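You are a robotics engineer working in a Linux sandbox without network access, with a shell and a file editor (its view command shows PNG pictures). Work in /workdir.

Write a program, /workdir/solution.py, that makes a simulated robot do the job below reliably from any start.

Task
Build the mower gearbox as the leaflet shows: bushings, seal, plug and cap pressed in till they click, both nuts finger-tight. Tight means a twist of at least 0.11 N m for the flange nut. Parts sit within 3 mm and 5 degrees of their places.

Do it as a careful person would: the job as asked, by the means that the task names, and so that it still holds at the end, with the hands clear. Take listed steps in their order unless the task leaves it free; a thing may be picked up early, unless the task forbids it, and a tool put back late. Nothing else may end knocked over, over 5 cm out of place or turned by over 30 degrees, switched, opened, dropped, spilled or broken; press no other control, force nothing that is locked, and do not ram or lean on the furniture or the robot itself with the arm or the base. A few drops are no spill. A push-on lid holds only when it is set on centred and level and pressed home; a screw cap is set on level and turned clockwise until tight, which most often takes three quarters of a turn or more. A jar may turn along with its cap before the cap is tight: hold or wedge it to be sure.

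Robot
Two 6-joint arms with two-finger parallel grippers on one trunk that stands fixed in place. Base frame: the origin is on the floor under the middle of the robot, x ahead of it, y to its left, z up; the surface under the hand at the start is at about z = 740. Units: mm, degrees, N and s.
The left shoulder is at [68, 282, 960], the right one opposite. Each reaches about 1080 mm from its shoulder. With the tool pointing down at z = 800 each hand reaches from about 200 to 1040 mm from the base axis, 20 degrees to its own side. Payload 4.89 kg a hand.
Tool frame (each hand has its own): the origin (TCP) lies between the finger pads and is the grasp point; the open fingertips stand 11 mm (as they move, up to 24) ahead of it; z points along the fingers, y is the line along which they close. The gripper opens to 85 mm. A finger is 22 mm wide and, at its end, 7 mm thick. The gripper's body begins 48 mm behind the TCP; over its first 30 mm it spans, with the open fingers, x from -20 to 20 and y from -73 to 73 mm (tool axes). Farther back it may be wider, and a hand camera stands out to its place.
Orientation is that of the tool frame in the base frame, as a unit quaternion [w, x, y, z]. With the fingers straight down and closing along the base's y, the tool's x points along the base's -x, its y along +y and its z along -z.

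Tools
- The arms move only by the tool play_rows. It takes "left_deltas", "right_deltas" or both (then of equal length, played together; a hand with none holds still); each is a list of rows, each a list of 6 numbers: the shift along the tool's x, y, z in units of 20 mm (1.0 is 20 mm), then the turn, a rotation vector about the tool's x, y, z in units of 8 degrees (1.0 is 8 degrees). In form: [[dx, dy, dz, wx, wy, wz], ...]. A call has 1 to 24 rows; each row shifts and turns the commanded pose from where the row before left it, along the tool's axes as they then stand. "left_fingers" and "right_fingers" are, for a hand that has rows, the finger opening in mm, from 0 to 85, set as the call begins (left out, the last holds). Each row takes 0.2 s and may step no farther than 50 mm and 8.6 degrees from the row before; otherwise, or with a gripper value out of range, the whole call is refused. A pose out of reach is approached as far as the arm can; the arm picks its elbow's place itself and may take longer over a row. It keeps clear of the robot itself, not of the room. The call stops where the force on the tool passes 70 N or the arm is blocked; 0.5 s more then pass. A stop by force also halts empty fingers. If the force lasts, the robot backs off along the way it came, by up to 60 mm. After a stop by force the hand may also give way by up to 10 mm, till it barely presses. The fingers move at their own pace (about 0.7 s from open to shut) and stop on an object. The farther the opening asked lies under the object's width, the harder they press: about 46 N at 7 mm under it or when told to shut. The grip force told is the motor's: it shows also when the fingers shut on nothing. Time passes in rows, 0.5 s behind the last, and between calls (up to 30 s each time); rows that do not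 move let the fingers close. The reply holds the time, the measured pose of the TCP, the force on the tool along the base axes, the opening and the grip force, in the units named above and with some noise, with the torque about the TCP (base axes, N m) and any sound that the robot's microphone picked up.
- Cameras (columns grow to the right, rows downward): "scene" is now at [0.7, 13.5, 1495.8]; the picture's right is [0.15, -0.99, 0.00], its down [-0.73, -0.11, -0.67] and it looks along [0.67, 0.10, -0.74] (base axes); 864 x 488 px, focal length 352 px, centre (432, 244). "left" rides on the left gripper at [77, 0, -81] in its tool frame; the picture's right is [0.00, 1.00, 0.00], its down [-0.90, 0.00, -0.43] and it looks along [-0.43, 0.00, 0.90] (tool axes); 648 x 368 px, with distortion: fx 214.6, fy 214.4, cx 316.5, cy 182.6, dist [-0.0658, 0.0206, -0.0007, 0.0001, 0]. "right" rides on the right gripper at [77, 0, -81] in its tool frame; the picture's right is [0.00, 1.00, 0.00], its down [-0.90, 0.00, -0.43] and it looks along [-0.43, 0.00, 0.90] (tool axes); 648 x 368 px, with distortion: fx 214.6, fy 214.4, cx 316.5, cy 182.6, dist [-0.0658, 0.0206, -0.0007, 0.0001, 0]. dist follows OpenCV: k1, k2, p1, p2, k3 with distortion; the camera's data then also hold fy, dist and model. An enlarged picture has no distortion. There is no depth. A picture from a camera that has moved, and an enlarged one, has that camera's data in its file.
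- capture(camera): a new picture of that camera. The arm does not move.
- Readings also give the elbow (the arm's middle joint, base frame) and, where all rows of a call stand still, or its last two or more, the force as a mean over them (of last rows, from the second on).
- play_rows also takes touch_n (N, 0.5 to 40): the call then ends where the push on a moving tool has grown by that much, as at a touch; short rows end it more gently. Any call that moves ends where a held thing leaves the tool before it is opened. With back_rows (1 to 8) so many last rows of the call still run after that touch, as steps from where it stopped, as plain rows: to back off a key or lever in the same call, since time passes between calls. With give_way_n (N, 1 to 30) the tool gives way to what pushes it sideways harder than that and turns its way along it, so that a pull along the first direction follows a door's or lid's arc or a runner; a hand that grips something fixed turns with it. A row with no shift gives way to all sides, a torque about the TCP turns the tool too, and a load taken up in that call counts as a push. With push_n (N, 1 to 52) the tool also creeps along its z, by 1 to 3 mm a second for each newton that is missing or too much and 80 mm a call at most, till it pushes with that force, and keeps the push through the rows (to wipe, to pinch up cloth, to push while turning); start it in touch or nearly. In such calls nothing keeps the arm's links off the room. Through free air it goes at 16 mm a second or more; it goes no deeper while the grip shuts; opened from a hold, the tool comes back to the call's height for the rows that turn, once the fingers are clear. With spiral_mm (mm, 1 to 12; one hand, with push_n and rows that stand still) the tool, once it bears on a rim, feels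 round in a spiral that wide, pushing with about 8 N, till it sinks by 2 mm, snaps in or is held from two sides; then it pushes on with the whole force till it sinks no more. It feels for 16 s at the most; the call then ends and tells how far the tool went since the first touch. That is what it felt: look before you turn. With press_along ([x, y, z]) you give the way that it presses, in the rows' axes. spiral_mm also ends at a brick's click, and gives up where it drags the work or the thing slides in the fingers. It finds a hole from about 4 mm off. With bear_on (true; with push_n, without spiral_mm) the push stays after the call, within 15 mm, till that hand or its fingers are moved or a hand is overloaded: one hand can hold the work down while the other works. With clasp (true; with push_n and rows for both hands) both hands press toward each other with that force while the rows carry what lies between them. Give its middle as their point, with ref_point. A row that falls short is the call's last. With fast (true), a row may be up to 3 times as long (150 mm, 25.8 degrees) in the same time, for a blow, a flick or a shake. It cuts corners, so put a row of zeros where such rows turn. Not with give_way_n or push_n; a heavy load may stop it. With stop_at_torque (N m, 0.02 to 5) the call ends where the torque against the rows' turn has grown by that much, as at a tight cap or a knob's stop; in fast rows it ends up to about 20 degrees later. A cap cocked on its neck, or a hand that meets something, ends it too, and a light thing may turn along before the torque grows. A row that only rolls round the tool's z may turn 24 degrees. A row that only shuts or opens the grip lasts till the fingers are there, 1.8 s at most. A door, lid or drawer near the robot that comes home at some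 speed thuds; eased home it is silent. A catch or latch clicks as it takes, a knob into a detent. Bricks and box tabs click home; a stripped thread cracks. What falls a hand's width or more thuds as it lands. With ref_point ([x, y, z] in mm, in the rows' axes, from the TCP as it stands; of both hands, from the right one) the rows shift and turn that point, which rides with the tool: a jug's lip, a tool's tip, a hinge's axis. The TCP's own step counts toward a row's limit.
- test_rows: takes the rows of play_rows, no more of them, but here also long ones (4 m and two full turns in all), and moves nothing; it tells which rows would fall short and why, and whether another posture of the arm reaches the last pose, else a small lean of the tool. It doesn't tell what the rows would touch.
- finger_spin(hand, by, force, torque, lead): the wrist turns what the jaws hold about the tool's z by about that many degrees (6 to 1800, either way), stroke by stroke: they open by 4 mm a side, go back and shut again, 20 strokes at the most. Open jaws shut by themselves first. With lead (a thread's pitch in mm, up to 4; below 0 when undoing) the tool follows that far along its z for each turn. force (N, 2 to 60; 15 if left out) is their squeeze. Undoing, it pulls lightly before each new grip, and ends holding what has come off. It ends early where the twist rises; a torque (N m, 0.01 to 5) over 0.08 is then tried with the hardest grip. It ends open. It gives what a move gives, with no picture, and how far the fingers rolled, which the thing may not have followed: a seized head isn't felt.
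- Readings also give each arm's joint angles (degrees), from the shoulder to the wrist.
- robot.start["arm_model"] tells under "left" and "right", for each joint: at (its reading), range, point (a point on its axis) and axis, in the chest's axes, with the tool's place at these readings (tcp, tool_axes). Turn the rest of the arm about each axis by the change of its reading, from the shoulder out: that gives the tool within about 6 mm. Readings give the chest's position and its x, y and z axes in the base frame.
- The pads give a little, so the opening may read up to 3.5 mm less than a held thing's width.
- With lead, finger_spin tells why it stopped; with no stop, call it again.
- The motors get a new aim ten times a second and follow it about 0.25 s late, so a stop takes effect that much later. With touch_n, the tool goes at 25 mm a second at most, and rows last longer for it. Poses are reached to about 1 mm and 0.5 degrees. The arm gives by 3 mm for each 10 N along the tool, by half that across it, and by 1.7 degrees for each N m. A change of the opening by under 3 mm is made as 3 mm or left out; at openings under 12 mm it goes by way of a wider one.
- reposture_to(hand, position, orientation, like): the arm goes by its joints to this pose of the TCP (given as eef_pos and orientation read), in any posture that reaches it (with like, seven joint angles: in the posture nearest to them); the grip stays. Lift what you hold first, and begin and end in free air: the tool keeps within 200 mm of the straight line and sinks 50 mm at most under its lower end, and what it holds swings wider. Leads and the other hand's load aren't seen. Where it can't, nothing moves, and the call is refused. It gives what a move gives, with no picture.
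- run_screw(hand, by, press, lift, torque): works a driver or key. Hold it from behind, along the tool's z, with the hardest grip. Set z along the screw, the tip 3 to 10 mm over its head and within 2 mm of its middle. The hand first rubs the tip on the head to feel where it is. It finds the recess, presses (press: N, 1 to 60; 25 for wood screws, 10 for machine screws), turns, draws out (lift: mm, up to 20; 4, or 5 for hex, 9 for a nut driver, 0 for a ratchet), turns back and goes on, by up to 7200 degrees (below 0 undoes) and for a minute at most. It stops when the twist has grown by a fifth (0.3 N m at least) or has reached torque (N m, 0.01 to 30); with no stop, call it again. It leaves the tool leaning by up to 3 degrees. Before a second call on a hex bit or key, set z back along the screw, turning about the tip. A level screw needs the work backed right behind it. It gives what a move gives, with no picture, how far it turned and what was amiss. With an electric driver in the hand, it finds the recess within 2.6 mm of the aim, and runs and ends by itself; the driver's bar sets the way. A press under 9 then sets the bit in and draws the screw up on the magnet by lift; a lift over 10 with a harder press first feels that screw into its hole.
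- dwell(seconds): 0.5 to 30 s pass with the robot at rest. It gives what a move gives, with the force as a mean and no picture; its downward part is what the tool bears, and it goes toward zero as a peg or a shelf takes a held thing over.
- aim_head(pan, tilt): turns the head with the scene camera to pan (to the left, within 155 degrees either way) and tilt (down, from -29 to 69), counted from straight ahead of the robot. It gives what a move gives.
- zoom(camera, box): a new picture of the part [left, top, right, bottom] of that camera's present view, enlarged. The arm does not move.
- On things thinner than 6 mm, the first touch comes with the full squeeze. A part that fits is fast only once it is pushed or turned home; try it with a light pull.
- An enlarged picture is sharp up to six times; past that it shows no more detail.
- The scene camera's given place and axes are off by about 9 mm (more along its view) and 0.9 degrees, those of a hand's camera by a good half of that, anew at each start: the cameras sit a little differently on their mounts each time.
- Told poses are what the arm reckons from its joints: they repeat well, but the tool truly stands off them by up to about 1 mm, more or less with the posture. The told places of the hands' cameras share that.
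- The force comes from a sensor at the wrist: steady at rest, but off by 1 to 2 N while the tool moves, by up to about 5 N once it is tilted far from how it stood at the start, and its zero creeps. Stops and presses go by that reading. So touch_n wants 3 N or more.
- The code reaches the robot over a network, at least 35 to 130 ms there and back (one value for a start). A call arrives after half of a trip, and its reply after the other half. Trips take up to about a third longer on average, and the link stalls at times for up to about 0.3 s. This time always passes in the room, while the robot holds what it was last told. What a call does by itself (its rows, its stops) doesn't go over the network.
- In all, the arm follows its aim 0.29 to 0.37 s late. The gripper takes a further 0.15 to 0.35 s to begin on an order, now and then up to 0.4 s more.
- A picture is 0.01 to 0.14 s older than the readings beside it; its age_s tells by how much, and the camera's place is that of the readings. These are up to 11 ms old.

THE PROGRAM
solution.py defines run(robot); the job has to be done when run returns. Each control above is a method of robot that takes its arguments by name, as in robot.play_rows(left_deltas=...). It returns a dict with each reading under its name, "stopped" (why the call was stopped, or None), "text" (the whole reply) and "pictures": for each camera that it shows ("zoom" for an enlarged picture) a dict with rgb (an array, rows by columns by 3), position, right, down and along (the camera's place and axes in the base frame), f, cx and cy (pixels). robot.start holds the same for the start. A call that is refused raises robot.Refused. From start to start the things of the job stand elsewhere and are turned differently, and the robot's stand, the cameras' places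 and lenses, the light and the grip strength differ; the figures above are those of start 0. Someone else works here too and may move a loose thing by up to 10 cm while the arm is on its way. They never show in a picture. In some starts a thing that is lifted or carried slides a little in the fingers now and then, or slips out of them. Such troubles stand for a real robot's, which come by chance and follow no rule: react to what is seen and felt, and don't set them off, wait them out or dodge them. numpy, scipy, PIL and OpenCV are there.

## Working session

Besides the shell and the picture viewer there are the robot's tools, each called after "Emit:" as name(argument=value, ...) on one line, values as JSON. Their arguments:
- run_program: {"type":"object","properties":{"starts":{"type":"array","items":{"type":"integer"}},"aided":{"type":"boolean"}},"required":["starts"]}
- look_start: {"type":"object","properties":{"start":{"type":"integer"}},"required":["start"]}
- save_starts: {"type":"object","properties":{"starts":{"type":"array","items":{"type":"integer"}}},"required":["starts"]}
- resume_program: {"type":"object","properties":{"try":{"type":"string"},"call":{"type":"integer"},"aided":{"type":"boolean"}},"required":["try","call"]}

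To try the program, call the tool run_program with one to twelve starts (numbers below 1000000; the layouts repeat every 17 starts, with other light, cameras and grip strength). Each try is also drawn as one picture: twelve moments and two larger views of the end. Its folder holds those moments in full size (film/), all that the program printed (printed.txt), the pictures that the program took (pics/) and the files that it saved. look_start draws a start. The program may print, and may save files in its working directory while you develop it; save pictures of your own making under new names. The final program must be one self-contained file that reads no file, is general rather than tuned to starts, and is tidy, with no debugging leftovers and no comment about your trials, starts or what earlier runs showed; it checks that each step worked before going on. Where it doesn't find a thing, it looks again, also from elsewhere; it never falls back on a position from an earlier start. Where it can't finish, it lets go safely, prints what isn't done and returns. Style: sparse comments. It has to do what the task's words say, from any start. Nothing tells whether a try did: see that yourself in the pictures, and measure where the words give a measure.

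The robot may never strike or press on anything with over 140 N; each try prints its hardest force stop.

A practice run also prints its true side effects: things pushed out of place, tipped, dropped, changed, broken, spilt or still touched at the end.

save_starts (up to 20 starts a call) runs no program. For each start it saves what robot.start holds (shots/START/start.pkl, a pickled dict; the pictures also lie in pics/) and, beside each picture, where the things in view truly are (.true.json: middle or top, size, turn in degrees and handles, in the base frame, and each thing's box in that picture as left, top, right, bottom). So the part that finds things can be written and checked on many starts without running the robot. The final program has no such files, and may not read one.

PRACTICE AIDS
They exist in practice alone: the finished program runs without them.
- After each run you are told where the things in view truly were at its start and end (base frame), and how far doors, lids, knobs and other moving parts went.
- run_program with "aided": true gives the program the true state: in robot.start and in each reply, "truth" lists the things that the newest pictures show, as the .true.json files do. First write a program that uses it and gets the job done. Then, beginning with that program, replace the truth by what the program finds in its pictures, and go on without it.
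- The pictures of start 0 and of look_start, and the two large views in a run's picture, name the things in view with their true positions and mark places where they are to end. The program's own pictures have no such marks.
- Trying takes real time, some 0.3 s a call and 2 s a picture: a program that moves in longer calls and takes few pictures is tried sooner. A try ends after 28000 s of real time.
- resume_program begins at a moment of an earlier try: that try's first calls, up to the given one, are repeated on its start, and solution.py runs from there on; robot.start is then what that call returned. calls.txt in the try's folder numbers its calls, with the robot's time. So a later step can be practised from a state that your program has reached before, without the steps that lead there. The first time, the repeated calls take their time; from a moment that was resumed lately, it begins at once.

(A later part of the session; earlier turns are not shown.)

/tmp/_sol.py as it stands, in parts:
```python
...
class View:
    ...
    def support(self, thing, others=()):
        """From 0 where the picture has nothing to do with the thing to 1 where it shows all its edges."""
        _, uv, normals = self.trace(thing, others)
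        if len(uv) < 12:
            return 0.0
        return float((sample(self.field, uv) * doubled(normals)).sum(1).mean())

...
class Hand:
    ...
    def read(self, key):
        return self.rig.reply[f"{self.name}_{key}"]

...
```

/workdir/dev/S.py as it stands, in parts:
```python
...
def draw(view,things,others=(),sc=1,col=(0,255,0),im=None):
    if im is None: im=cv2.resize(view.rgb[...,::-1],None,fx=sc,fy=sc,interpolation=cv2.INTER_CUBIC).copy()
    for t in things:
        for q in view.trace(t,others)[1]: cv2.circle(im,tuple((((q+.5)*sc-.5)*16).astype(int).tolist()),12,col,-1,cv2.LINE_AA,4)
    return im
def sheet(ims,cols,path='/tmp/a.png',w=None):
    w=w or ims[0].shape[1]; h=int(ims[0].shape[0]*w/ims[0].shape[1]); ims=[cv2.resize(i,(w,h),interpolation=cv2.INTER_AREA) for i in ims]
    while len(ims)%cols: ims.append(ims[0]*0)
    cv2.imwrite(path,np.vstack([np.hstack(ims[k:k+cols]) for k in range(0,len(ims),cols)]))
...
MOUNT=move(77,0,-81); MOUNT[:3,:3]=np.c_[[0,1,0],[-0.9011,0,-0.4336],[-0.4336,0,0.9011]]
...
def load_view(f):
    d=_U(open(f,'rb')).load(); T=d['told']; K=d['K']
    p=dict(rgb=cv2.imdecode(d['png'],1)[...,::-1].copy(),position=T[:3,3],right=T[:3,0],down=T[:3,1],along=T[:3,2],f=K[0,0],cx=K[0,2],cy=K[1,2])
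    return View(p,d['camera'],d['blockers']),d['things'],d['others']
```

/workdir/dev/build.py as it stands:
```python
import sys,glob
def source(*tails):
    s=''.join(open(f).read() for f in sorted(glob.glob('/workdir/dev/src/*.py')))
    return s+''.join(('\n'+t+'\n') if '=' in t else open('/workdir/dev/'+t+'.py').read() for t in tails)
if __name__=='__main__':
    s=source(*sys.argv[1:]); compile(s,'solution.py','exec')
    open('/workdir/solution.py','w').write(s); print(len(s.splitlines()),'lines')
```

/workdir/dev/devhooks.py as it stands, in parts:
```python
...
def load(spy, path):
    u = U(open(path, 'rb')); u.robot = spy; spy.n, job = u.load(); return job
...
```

View /tmp/a.png

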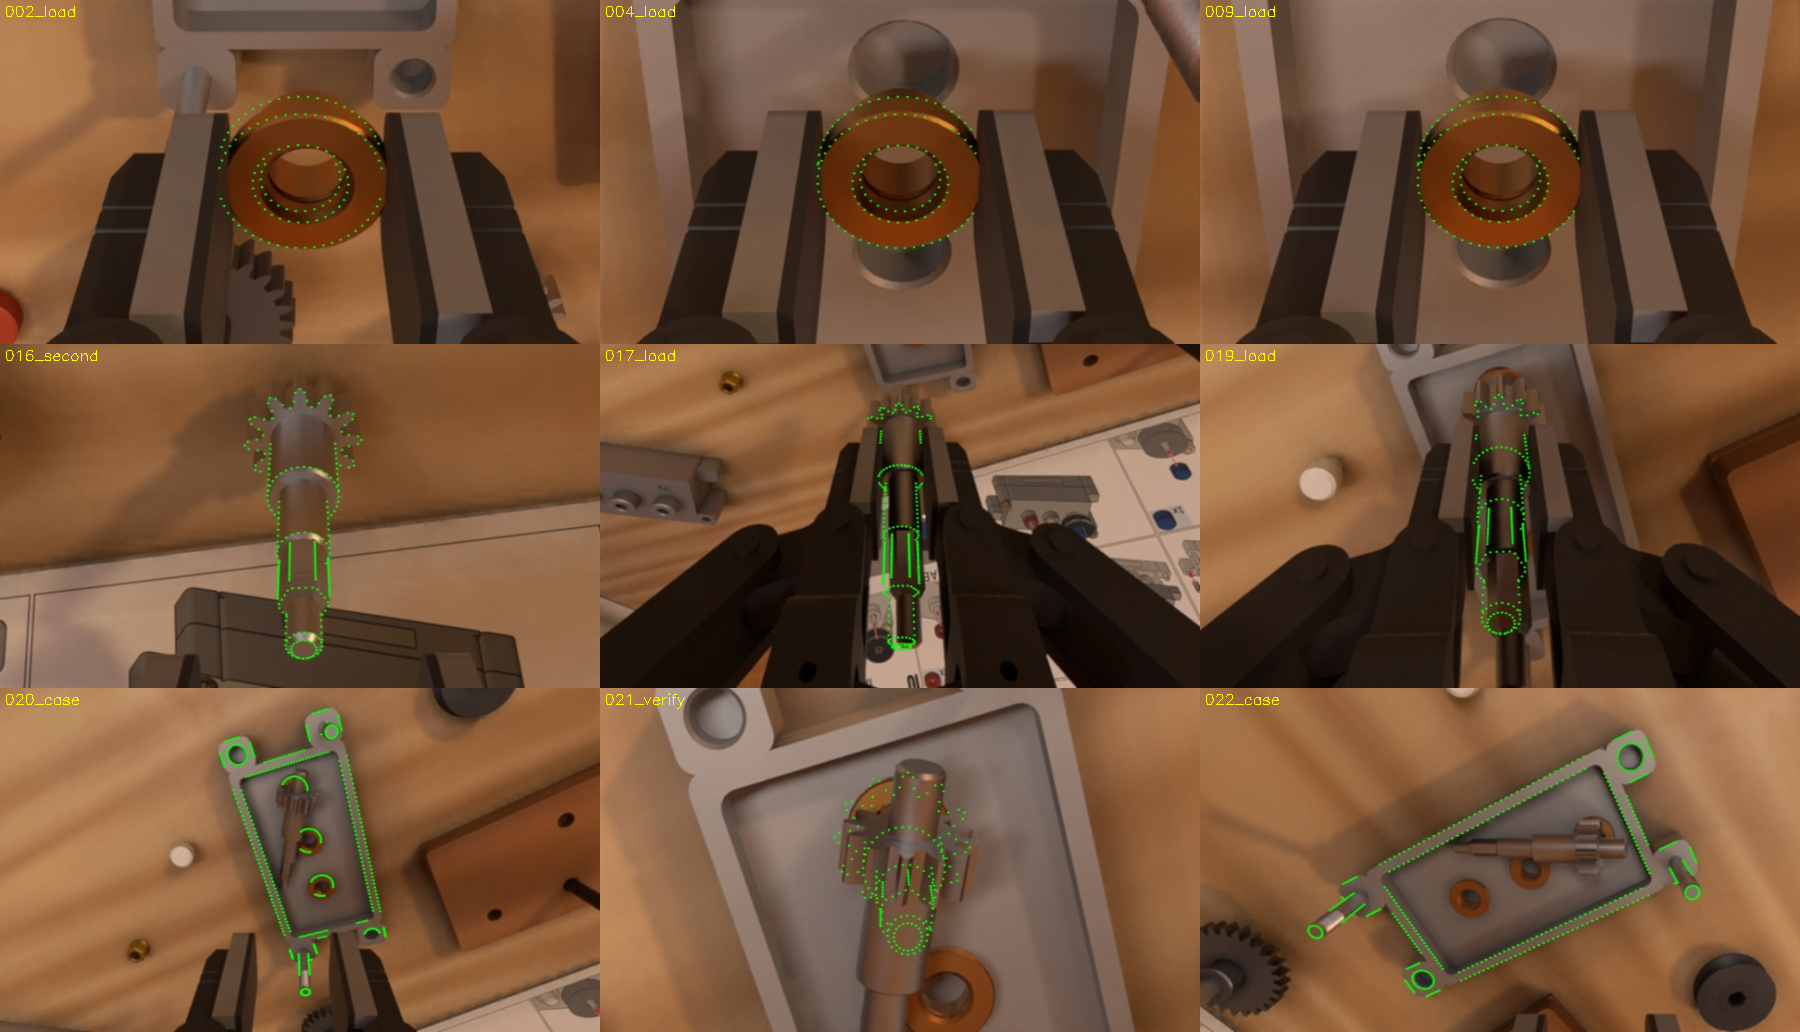

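```bash
cd /workdir; cat > dev/ins.py <<'E'
import sys,re,glob
import numpy as np
np.set_printoptions(suppress=True,precision=1,linewidth=200)
def vecs(l): return [np.array(v.replace(',',' ').split(),float) for v in re.findall(r'\[([^\]]*)\]',l)]
for d in sys.argv[1:]:
    print('---',d); cur=''
    for l in open(d+'/log.txt'):
        w=l.split()
        if not l.startswith('      '): continue
        if w[0]=='plan':
            if cur: print(cur)
            k=[i for i,x in enumerate(w) if x in('left','right')][0]; cur='%-6s %s p%s'%(w[1][:6],w[k][0],w[k+3]); loads=0
        elif w[0]=='load':
            v=vecs(l); n=re.findall(r'(-?[\d.]+) \[',l); loads+=1
            cur+=' L%s(%.1f %.1f %.1f|%s %.0f)'%(n[0][1:],*v[0][:3],n[1].replace('0.','.'),v[1][4])
        elif w[0]=='case' and cur: v=vecs(l)[0]; cur+=' C%.1f'%np.hypot(*v[:2])
        elif w[0] in('lower','spiral','press') and cur and loads: cur+=' %s%.1f'%(w[0][0].upper() if w[0]!='lower' else 'v',float([x for x in w if re.match(r'-?\d',x)][0]))
        elif w[0]=='TROUBLE': cur+=' !'
    print(cur[:230])
E
python3 dev/ins.py runs/018_* | cut -c1-150
```

```text
--- runs/018_start18
bushin l p0 L.79(-1.3 0.9 1.2|-.00 1) C0.6 L.85(-1.0 -0.0 1.4|.00 1) v1.2 v1.2 P-0.2
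bushin l p0 L.82(-1.4 0.8 0.9|.00 1) C0.2 L.85(-1.0 0.1 1.4|-.00 1) v5.9 S1.2 v1.3 P-0.0
bushin l p0 L.83(-1.0 0.9 1.2|-.00 1) C3.7 L.83(-1.1 0.0 1.4|.00 1) v5.8 S1.3 v1.2 P-0.1
input  l p-12 L.28(-0.1 -0.4 0.1|.18 -22) C3.8 L.47(1.8 0.2 -1.1|.01 -0) v13.7 S6.3 S1.3 C6.9 C0.2 !
input  l p0 ! ! ! ! ! ! ! !
--- runs/018_start19
case   r p0 L.78(0.3 -0.0 -0.3|-.00 -0) v-0.5
bushin l p0 L.83(-0.8 0.2 0.4|-.01 1) C1.0 L.85(-0.9 0.0 1.2|-.00 1) v1.8 v1.8 P0.4
bushin l p0 L.81(0.0 0.2 0.4|.00 1) C0.4 L.82(-0.1 0.1 0.2|.00 1) v0.9 v1.5 P0.3
bushin l p-12 L.80(-1.5 0.2 1.2|-.00 0) C0.2 L.80(-1.1 0.0 1.6|-.01 0) v2.3 v1.7 P0.4
input  l p0 !
input  l p0 L.71(0.1 0.6 -0.5|.01 0) C0.5 L.71(0.2 -0.1 -0.3|.01 0) v-0.4 C0.4
idler  l p0 L.79(0.5 0.1 -0.0|.00 0) C0.2 L.65(0.0 0.0 -0.1|-.00 0) v-0.8 C0.1 C0.4
cluste r p0 L.83(0.5 0.1 0.1|.00 0) C1.7 L.85(0.4 -0.0 -0.6|-.00 0) v-0.6 C1.5 C0.1
output l p0 L.84(1.0 0.2 -0.4|.01 0) C0.5 L.83(0.3 0.0 -0.3|.01 0) v-0.3 C0.3
dowel  l p0 L.66(0.2 0.2 0.2|.00 -0) C0.1 L.74(0.2 -0.0 -0.3|.00 -0) v0.7 C0.0
dowel  l p0 L.75(0.1 0.2 0.1|.00 0) C0.5 L.63(0.1 0.0 -0.0|-.00 -0) v0.6 C0.3
cover  r p0 !
cover  r p0 L.77(0.3 0.0 0.1|.00 -0) C0.3 L.81(0.1 0.1 -0.2|-.00 0) v-0.3 C0.8
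flange r p0 L.82(-0.4 0.2 0.3|.04 0) C0.7 L.79(-0.3 0.0 0.4|.03 -6) v12.9 S6.7
flange r p0 L.76(-0.2 -0.1 0.1|.02 0) C1.5 L.76(-0.0 -0.0 -0.1|.02 -1) v7.7 ! ! C27.6 ! ! ! ! ! ! C33.2 !
--- runs/018_start23
bushin l p0 L.79(-1.1 0.1 1.1|.01 2) C0.4 L.82(-1.1 -0.0 1.3|.00 1) v1.5 v1.3 P0.1
bushin l p0 L.83(-1.4 0.1 1.4|-.00 1) C0.1 L.80(-0.9 -0.0 1.0|-.00 0) v1.4 v1.3 P0.2
bushin l p0 L.80(-1.3 0.1 1.1|.01 1) C0.2 L.76(-0.9 -0.0 1.1|.00 0) v1.4 v1.3 P0.2
input  l p0 L.74(0.3 0.2 0.5|-.00 1) C0.3 L.74(0.3 0.0 -0.3|-.01 1) v-0.8 C0.6
idler  l p0 L.82(-0.3 -0.0 0.5|.00 0) C0.7 L.82(-0.5 0.1 0.5|.01 0) v-0.6 C0.4 C0.1
cluste r p0 L.85(-0.1 -0.2 4.7|.00 -0) C1.1 L.88(-0.1 0.0 0.2|-.00 -0) v-0.1 C0.3 C0.0
output l p0 L.76(0.2 0.0 0.0|.01 0) C1.4 L.76(0.0 -0.0 -0.1|.01 0) v-0.3 C0.2
dowel  l p0 L.77(-0.4 0.0 0.7|.01 0) C0.0 L.78(-0.6 0.0 0.7|.00 0) v0.9 C0.1
dowel  l p0 L.73(-0.8 -0.0 1.2|-.00 1) C0.2 L.72(-0.8 0.1 1.0|-.01 0) v1.0 C0.5
cover  r p0 L.79(-0.5 -0.3 0.1|-.00 0) C1.2 L.75(-0.1 -0.0 0.3|-.00 0) v-0.0 C0.1
flange r p0 !
flange l p0 L.78(-0.2 0.1 0.8|.00 -0) C1.0 L.74(-0.1 0.1 0.1|.02 -0) v7.0
flange l p0 L.79(-2.6 -0.0 3.3|.02 4) C0.9 L.79(1.2 0.0 -0.9|.04 4) v8.1 ! ! C16.2 ! ! ! ! ! ! C51.1 !
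--- runs/018_start25
case   l p0 L.88(0.3 0.1 0.1|-.00 -0) v-0.3
bushin l p0 L.85(-1.0 0.1 0.7|-.01 1) C0.7 L.84(-1.0 0.0 1.3|.01 1) v1.4 v1.1 P-0.2
bushin l p0 L.87(-1.4 0.2 1.3|.00 1) C0.3 L.85(-1.1 0.0 1.4|.01 1) v1.4 v1.4 P-0.2
bushin l p-24 L.83(-1.4 0.2 1.5|.00 0) C0.3 L.88(-1.1 0.0 1.5|.01 0) v3.3 v1.4 P-0.1
input  l p-12 L.74(-0.1 -0.1 -0.2|.01 1) C0.4 L.70(-0.1 0.0 0.1|.00 0) v-0.6 C0.5
idler  l p0 L.78(-0.3 0.1 0.0|.01 -0) C0.1 L.68(-0.4 -0.0 0.5|.01 -0) v-0.5 C0.3 C0.3
cluste l p0 L.86(0.0 0.1 -0.1|.00 0) C0.3 L.84(-0.0 0.0 -0.0|.00 0) v0.2 C0.2 C0.1
output l p0 L.83(0.7 0.2 -0.0|.01 0) C0.5 L.78(0.3 0.1 -0.4|.00 0) v-0.4 C0.4
dowel  l p0 L.74(-0.0 0.2 0.3|-.00 -0) C0.4 L.78(0.1 -0.0 -0.2|-.01 -0) v0.5 C0.5
dowel  l p0 !
dowel  l p0 ! ! ! ! ! ! ! !
--- runs/018_start26
bushin l p0 L.77(-0.5 0.3 0.1|.07 1) C1.0 L.85(-0.9 0.1 1.4|.01 2) v1.5 v1.3 P0.1
bushin l p0 L.76(-0.6 0.3 0.7|.05 2) C0.2 L.78(-0.7 0.1 1.0|.00 1) v1.7 v1.4 P-0.0
bushin l p0 L.75(-0.6 0.2 0.9|.05 2) C0.4 L.79(-0.7 0.1 1.0|.02 2) v1.4 v1.3 P-0.1
input  l p0 L.76(0.2 -0.1 0.2|.00 0) C0.5 L.74(0.1 0.1 -0.2|.00 0) v-0.9 C0.3
idler  l p0 L.63(-0.0 -0.0 0.5|-.02 0) C0.2 L.56(-0.2 0.0 0.4|-.01 0) v-0.8 C0.3 C0.5
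cluste r p0 L.83(0.1 0.1 -0.2|.00 -0) C0.9 L.85(0.1 -0.0 -0.1|.00 0) v0.1 C0.8 C0.2
output l p0 L.68(0.3 0.2 0.1|.01 -0) C4.2 L.66(0.1 0.1 -0.0|.01 -0) v18.5 v12.6 S-1.0 C0.9
dowel  l p0 L.49(-0.1 0.1 0.3|-.07 -1) C0.3 L.53(-0.0 0.0 0.1|-.02 -0) v0.7 C0.3
dowel  l p0 L.67(-0.5 0.3 -0.1|.00 -0) C0.4 L.62(-0.4 0.1 0.6|.01 0) v1.1 C0.1
cover  r p0 L.87(-0.4 -0.0 -0.3|.00 0) C0.5 L.80(-0.1 0.0 0.2|.00 0) v0.1 C1.0
flange r p0 L.80(-2.4 0.1 3.5|-.01 -0) C0.1 L.81(-1.4 -0.0 2.0|-.02 -1) v12.0 S5.4
flange r p0 L.76(-0.8 -0.0 0.9|.02 -2) C1.4 L.79(-0.6 0.0 0.8|.02 -0) v11.2 S7.3 ! ! C2.0 ! C1.7 ! C0.1 ! C3.3 ! C4.6 ! C5.2 ! C8.7 !
--- runs/018_start27
case   r p-24 L.73(0.3 -0.0 -0.1|-.01 -0) v-0.3
bushin r p0 L.77(-1.3 0.2 1.5|.01 0) C0.7 L.73(-1.0 -0.0 1.3|.01 1) v1.3 v1.6 P0.2
bushin l p0 L.88(-1.2 0.0 0.8|-.00 1) C0.5 L.85(-1.3 -0.0 1.6|.00 1) v1.6 v1.4 P0.0
bushin l p0 L.87(-1.3 0.0 0.7|-.01 1) C0.3 L.84(-1.0 0.0 1.4|-.00 1) v1.6 v1.4 P0.1
input  l p-36 L.70(-0.1 0.1 0.2|.00 3) C0.5 L.67(-0.1 -0.1 0.1|.00 -0) v-0.8 C0.1
idler  l p0 L.68(0.1 -0.1 0.4|.01 -0) C0.3 L.61(-0.1 0.0 0.0|.06 -1) v-1.0 C0.2 C0.5
cluste r p0 ! C0.5
cluste r p0 L.80(0.1 0.1 0.2|.00 0) C0.3 L.82(0.1 0.0 -0.1|.00 0) v0.0 C0.2 C0.1
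output l p0 L.80(-0.2 0.2 0.3|.01 0) C0.3 L.77(-0.1 0.0 0.1|.01 0) v-0.3 C0.0
dowel  l p0 L.66(-0.0 0.0 0.4|.01 -0) C0.1 L.66(-0.2 0.0 0.2|.00 -0) v0.7 C0.7
dowel  r p0 L.55(-0.5 0.2 0.7|.01 0) C0.7 L.56(-0.5 -0.0 0.6|.01 0) v0.9 C0.4
cover  r p0 L.71(0.1 0.1 -0.0|-.01 0) C0.2 L.75(0.2 0.1 -0.2|.00 0) v-0.3 C0.5
flange r p0 L.68(-0.5 0.1 0.3|.04 2) C0.1 L.71(-0.5 0.1 0.6|.02 1) v7.4
flange r p-12 L.73(-0.3 -0.0 0.6|.00 1) C0.8 L.76(-0.1 -0.0 0.3|.01 0) v7.2 ! ! C0.5 ! ! C2.9 C0.3 ! C0.2 C0.2 !
flange l p0 ! ! !
--- runs/018_start29
bushin l p0 L.84(-1.5 -0.1 0.6|.00 0) C0.6 L.82(-1.2 -0.0 1.6|-.00 1) v1.8 v1.4 P0.2
bushin l p-12 L.82(-1.0 -0.1 0.9|-.00 1) C0.4 L.82(-1.0 -0.0 1.4|-.00 0) v3.2 v1.3 P0.3
bushin l p-24 L.82(-1.5 -0.0 1.4|.00 0) C1.1 L.80(-1.1 -0.0 1.5|.00 0) v5.5 S4.3 v1.6 P0.1
input  l p0 L.78(0.2 -0.5 -0.3|.01 1) C3.8 L.75(0.3 0.0 -0.3|.00 1) v-0.5 C0.3
idler  l p0 L.76(-0.7 -0.1 0.1|-.00 0) C0.5 L.71(-0.6 -0.0 0.8|.00 0) v-0.5 C0.3 C0.3
cluste l p0 L.88(-0.1 -0.1 -0.1|-.00 -0) C0.2 L.86(-0.1 0.0 0.1|-.00 -0) v0.5 C0.3 C0.2
output l p-12 L.80(-0.0 -0.3 -0.4|.00 0) C1.5 L.82(0.0 -0.0 -0.1|.00 0) v-0.0 C0.5
dowel  l p0 L.79(-0.5 -0.1 0.3|.01 -0) C1.3 L.85(-0.4 0.0 0.6|.01 -0) v1.0 C0.1
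dowel  l p-12 L.72(-0.7 0.0 0.2|-.00 -0) C1.0 L.67(-0.8 -0.0 0.9|.00 -0) v9.1 S1.4 C1.9
cover  r p0 L.82(-0.6 0.1 -0.2|-.00 0) C0.8 L.80(-0.2 0.0 0.2|-.00 0) v-0.2 C0.9
flange r p0 L.80(-1.0 0.2 0.5|.00 0) C0.6 L.77(-0.7 0.1 0.9|.01 -0) v13.6 S7.9 ! C1.1 ! C0.2 ! C0.4 ! C0.1 ! C0.0 ! C0.2 ! C0.1 C0.4 !
flange r p0 L.79(-0.6 0.2 0.6|.02 1) C0.3 L.75(-0.7 0.0 0.9|.02 2) v12.1 S11.6 ! L.74(-0.6 0.1 0.3|.01 0) v0.1
--- runs/018_start31
case   r p0 L.83(-0.2 -0.1 0.0|.01 0) v0.1
bushin l p0 L.83(-1.1 0.0 2.4|.02 1) C1.7 L.85(-1.2 0.1 1.6|.01 1) v2.4 v1.6 P0.3
bushin l p0 L.82(-0.6 0.0 0.3|-.01 1) C0.8 L.81(-0.6 0.1 0.9|.00 1) v1.7 v1.7 P0.4
bushin l p0 L.84(-0.6 0.1 0.1|-.00 1) C0.3 L.81(-0.7 0.0 0.9|-.00 1) v2.0 v1.5 P0.6
input  l p0 L.66(0.5 0.5 -0.1|.01 -0) C0.5 L.66(0.4 -0.1 -0.5|.00 0) v-0.4 C0.3
idler  l p0 L.54(-0.0 0.0 0.3|.00 0) C0.3 L.52(-0.1 -0.0 0.2|.01 -6) v-0.9 C0.3 C0.1
cluste r p0 L.81(0.3 0.2 0.6|.00 0) C1.1 L.82(0.3 0.0 -0.4|.00 0) v-0.4 C0.1 C0.1
output l p0 L.81(0.4 -0.2 -0.2|.01 0) C1.0 L.79(0.1 0.0 -0.2|.01 0) v-0.1 C0.4
dowel  l p0 L.82(-0.3 -0.0 0.3|-.00 -0) C0.2 L.78(-0.3 0.1 0.6|.01 -0) v1.1 C0.5
dowel  l p0 L.70(-0.1 0.0 0.5|.03 -0) C0.3 L.78(-0.3 0.0 0.4|-.01 -0) v0.7 C0.1
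cover  r p0 L.81(-0.2 0.2 0.5|-.00 0) C0.9 L.75(-0.3 0.1 0.2|-.00 0) v-0.1 C0.4
flange r p0 L.76(-0.4 0.2 0.9|.03 -3) C0.3 L.76(-0.3 -0.0 0.4|.04 -4) v11.2 S5.0 ! ! C15.5 C0.1 !
flange r p0 L.77(-2.6 0.1 3.8|.02 -2) C0.4 L.79(-1.3 0.0 1.7|.00 -0) v12.0 S10.5 S10.2 ! L.86(-1.2 -0.1 1.3|.01 -1) L.79(-1.2 0.0 1.6|.01 -2) C1.6 L.8
flange l p0 !
flange r p0 !
flange l p0 L.78(0.7 -0.1 -0.3|.01 2) C1.4 L.75(0.4 -0.0 -0.5|.08 -4) v13.4 S11.6 S11.2 ! L.88(-1.3 0.1 1.3|-.01 -1) L.79(0.9 -0.1 -0.8|.01 1) C1.8 L.
```

```bash
cd /workdir; cat > /tmp/t8.py <<'E'
exec(open('/workdir/dev/S.py').read())
ims=[]
for f in ['runs/018_start18/v/017_load.pkl','runs/018_start18/v/019_load.pkl']:
    v,th,_=load_view(f); t=th[0]; print(v.K[0,0],v.support(t), (inv(v.told@inv(MOUNT))@t.T)[:3,3])
    im=cv2.resize(np.uint8(255*(v.rgb[...,::-1]/255)**.6),None,fx=2.5,fy=2.5,interpolation=cv2.INTER_CUBIC); ims.append(im[:,560:1060].copy()); ims.append(draw(v,[t],sc=2.5,im=im)[:,560:1060])
sheet(ims,4)
E
python3 /tmp/t8.py
```

```text
355.7 0.2214804577186975 [ 7.24 -0.86 56.54]
440.7 0.4705532711990191 [-3.58 -1.03 55.71]
```

View /tmp/a.png

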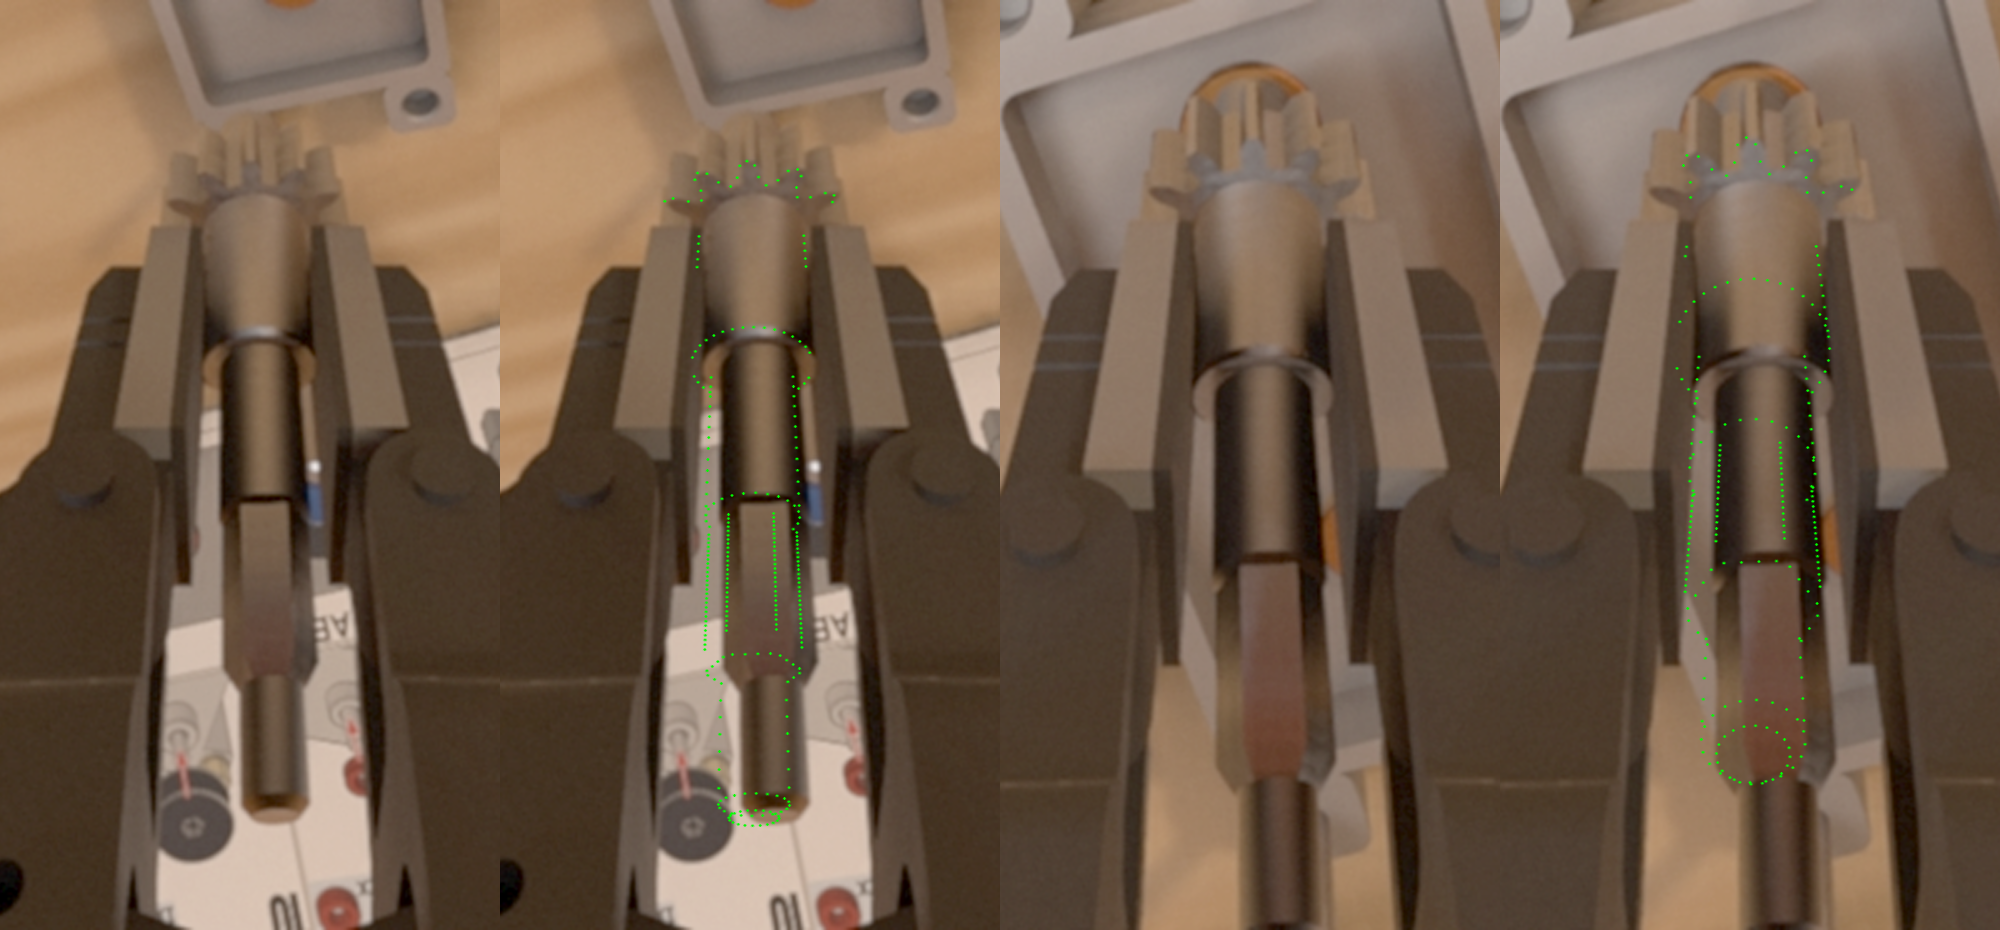

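```bash
cd /workdir; grep -A9 "^#286 " runs/018_start29/log.txt | grep -v view | cut -c1-200;  grep -A12 "^#292 " runs/018_start29/log.txt | grep -v view | cut -c1-200; echo; tail -n 12 runs/018_start29/calls.txt | cut -c1-200; grep -n finger_spin runs/018_start29/calls.txt | head -3 | cut -c1-400; grep -h -A3 "gripped 7[56]" runs/018_start{19,25,27,31}/log.txt | grep "^#" | cut -c1-140; ls runs/018_start29
```

```text
#286 t=681.2 r=3795 finger_spin hand=right by=1800 force=20 torque=0.2 lead=1.2 [648.6, -1.2, 830.5] F[0.0, 0.5, 0.1] w23.2 fingers rolled: 1.0 | strokes: 2 | stopped: the twist at the wrist rose to t
      spin 4.50 [-0.05, 0.01, 0.03]
#287 t=682.3 r=3799  right=2 right_fingers=22.8 [648.6, -1.2, 830.5] F[0.2, 0.3, 0.2] w23.2 
      TROUBLE the nut did not come tight
#288 t=683.9 r=3804  right=4 [658.6, -20.2, 905.5] F[0.7, 0.8, -1.0] w23.2 
      case 0.77 [ 0.02 -0.01 -0.26 -0.   -0.   -0.03] [692.03  69.51 764.74]
      verify flange nut 0.80 [ 0.29  0.1  -2.62 -0.    0.03 -3.85]
#291 t=686.3 r=3814  right=6 right_fingers=22.8 [648.2, -1.8, 830.7] F[0.4, 0.2, 0.3] w23.2 
#292 t=701.1 r=3951 finger_spin hand=right by=1800 force=20 torque=0.2 lead=1.2 [648.0, -1.5, 835.4] F[0.7, 0.3, 0.2] w0.0 fingers rolled: 1.0 | strokes: 1 | stopped: the grip shut on nothing
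      spin 9.40 [-0.03, 0.04, 0.0]
#293 t=702.8 r=3967  right=2 right_fingers=22.8 [648.0, -1.5, 835.4] F[0.2, 0.3, -0.7] w22.8 
      TROUBLE the nut did not come tight
#294 t=704.3 r=3973  right=4 [659.2, -20.2, 910.6] F[0.2, 0.4, -0.9] w22.8 
      case 0.78 [ 0.05 -0.17 -0.17 -0.   -0.    0.02] [692.21  69.52 764.83]
      verify flange nut 0.43 [-0.1  -0.31 -1.97 -0.01 -0.    6.45]
#297 t=707.0 r=3984  right=7 right_fingers=22.8 [648.4, -0.8, 835.5] F[0.2, 0.2, 0.2] w22.8 
#298 t=709.8 r=3995 finger_spin hand=right by=1800 force=20 torque=0.2 lead=1.2 [648.4, -0.8, 835.5] F[0.0, 0.3, -0.1] w0.0 fingers rolled: 0.0 | strokes: 0 | stopped: the jaws are shut, and hold noth
      spin 9.50 [-0.05, 0.0, 0.02]
#299 t=711.5 r=4003  right=2 right_fingers=22.8 [648.4, -0.8, 835.5] F[0.0, 0.1, -0.3] w22.8 

319 737.2 s play_rows
320 737.3 s zoom
321 739.1 s play_rows
322 740.6 s play_rows
323 757.9 s play_rows
324 760.9 s play_rows
325 761.0 s zoom
326 762.7 s play_rows
327 764.5 s play_rows
328 766.0 s play_rows
329 767.4 s play_rows
330 771.5 s play_rows
260:260 525.3 s finger_spin
261:261 586.8 s finger_spin
262:262 611.7 s finger_spin
#65 t=119.9 r=385  right=18 [594.2, -9.8, 790.3] F[-0.1, 0.3, -5.3] w76.0 
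#257 t=426.9 r=1660  right=24 [755.4, -221.6, 888.4] F[0.4, 0.1, 0.2] w66.1 heard: thud | stopped in row 9 (right hand): the held thing left
#268 t=447.8 r=1750  right=24 [484.0, -45.9, 887.8] F[0.7, -0.4, -3.4] w76.0 
#269 t=449.5 r=1759  right=5 [454.5, -26.7, 887.3] F[0.7, -0.6, -3.1] w76.0 
#64 t=114.9 r=365  left=17 [654.6, 184.1, 790.0] F[-0.1, 0.1, -5.2] w75.9 
#65 t=122.8 r=398  right=19 [639.6, 47.1, 791.3] F[0.5, 0.1, -5.0] w76.0 
#260 t=435.0 r=1717  right=18 [527.6, 133.0, 887.8] F[0.1, 0.0, -4.0] w76.0 
#65 t=124.2 r=383  right=15 [726.4, -7.8, 791.3] F[-0.1, 0.4, -4.9] w76.0 
#246 t=435.6 r=1611  right=14 [588.5, 1.7, 887.0] F[0.4, -0.1, -3.0] w76.0 
calls.txt
film
film.png
log.txt
pics
printed.txt
solution.py
state_-1.pkl
state_0.pkl
state_1.pkl
state_10.pkl
state_2.pkl
state_3.pkl
state_4.pkl
state_5.pkl
state_6.pkl
state_7.pkl
state_8.pkl
state_9.pkl
v
```

```bash
cd /workdir; python3 - <<'E'
import pickle
s=pickle.load(open('shots/0/start.pkl','rb')); print(s.keys()); 
for k,v in s['arm_model']['left'].items(): print(k,v)
E
ls runs/018_start25/pics | sed -n '150,175p' | tr '\n' ' '; grep -n "zoom" runs/018_start25/calls.txt | sed -n '70,84p' | cut -c1-120
```

```text
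dict_keys(['stopped', 'text', 'time', 'left_eef_pos', 'left_orientation', 'left_ft_force', 'left_moment', 'left_gripper_width', 'left_grip_force', 'left_joint angles', 'left_elbow', 'right_eef_pos', 'right_orientation', 'right_ft_force', 'right_moment', 'right_gripper_width', 'right_grip_force', 'right_joint angles', 'right_elbow', 'chest position', 'chest axes', 'head pan, tilt', 'pictures', 'arm_model'])
at [-3.48, -2.67, 0.0, 111.99, 109.33, 90.0, -3.5]
range [[-170.0, 170.0], [-95.0, 112.0], [0.0, 0.0], [2.0, 164.0], [-66.0, 273.0], [-170.0, 170.0], [-175.0, 175.0]]
point [[60.0, 420.0, 0.0], [68.4, 282.3, 0.0], [68.4, 282.3, 0.0], [40.6, 411.8, 424.5], [409.9, 434.3, 294.9], [417.6, 307.5, 294.9], [517.4, 313.6, 194.9]]
axis [[0.0, 0.0, -1.0], [-0.0607, 0.9982, 0.0], [0.0, 0.0, 0.0], [-0.0607, 0.9982, 0.0], [0.0607, -0.9982, 0.0], [0.9982, 0.0607, 0.0002], [-0.0002, 0.0, 1.0]]
slides [False, False, False, False, False, False, False]
tcp [517.5, 313.6, 52.8]
tool_axes [[-1.0, 0.0003, -0.0002], [0.0003, 1.0, 0.0], [0.0002, 0.0, -1.0]]
223_zoom.png 224_zoom.json 224_zoom.png 226_zoom.json 226_zoom.png 231_zoom.json 231_zoom.png 232_zoom.json 232_zoom.png 234_zoom.json 234_zoom.png 236_zoom.json 236_zoom.png 241_zoom.json 241_zoom.png 242_zoom.json 242_zoom.png 244_zoom.json 244_zoom.png 249_zoom.json 249_zoom.png 250_zoom.json 250_zoom.png 253_zoom.json 253_zoom.png 255_zoom.json 185:185 298.6 s zoom
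187:187 301.0 s zoom
191:191 308.3 s zoom
192:192 308.7 s zoom
194:194 311.1 s zoom
199:199 319.1 s zoom
200:200 319.3 s zoom
202:202 321.8 s zoom
204:204 324.5 s zoom
208:208 331.1 s zoom
209:209 331.3 s zoom
211:211 334.0 s zoom
216:216 341.4 s zoom
217:217 341.7 s zoom
219:219 343.7 s zoom
```

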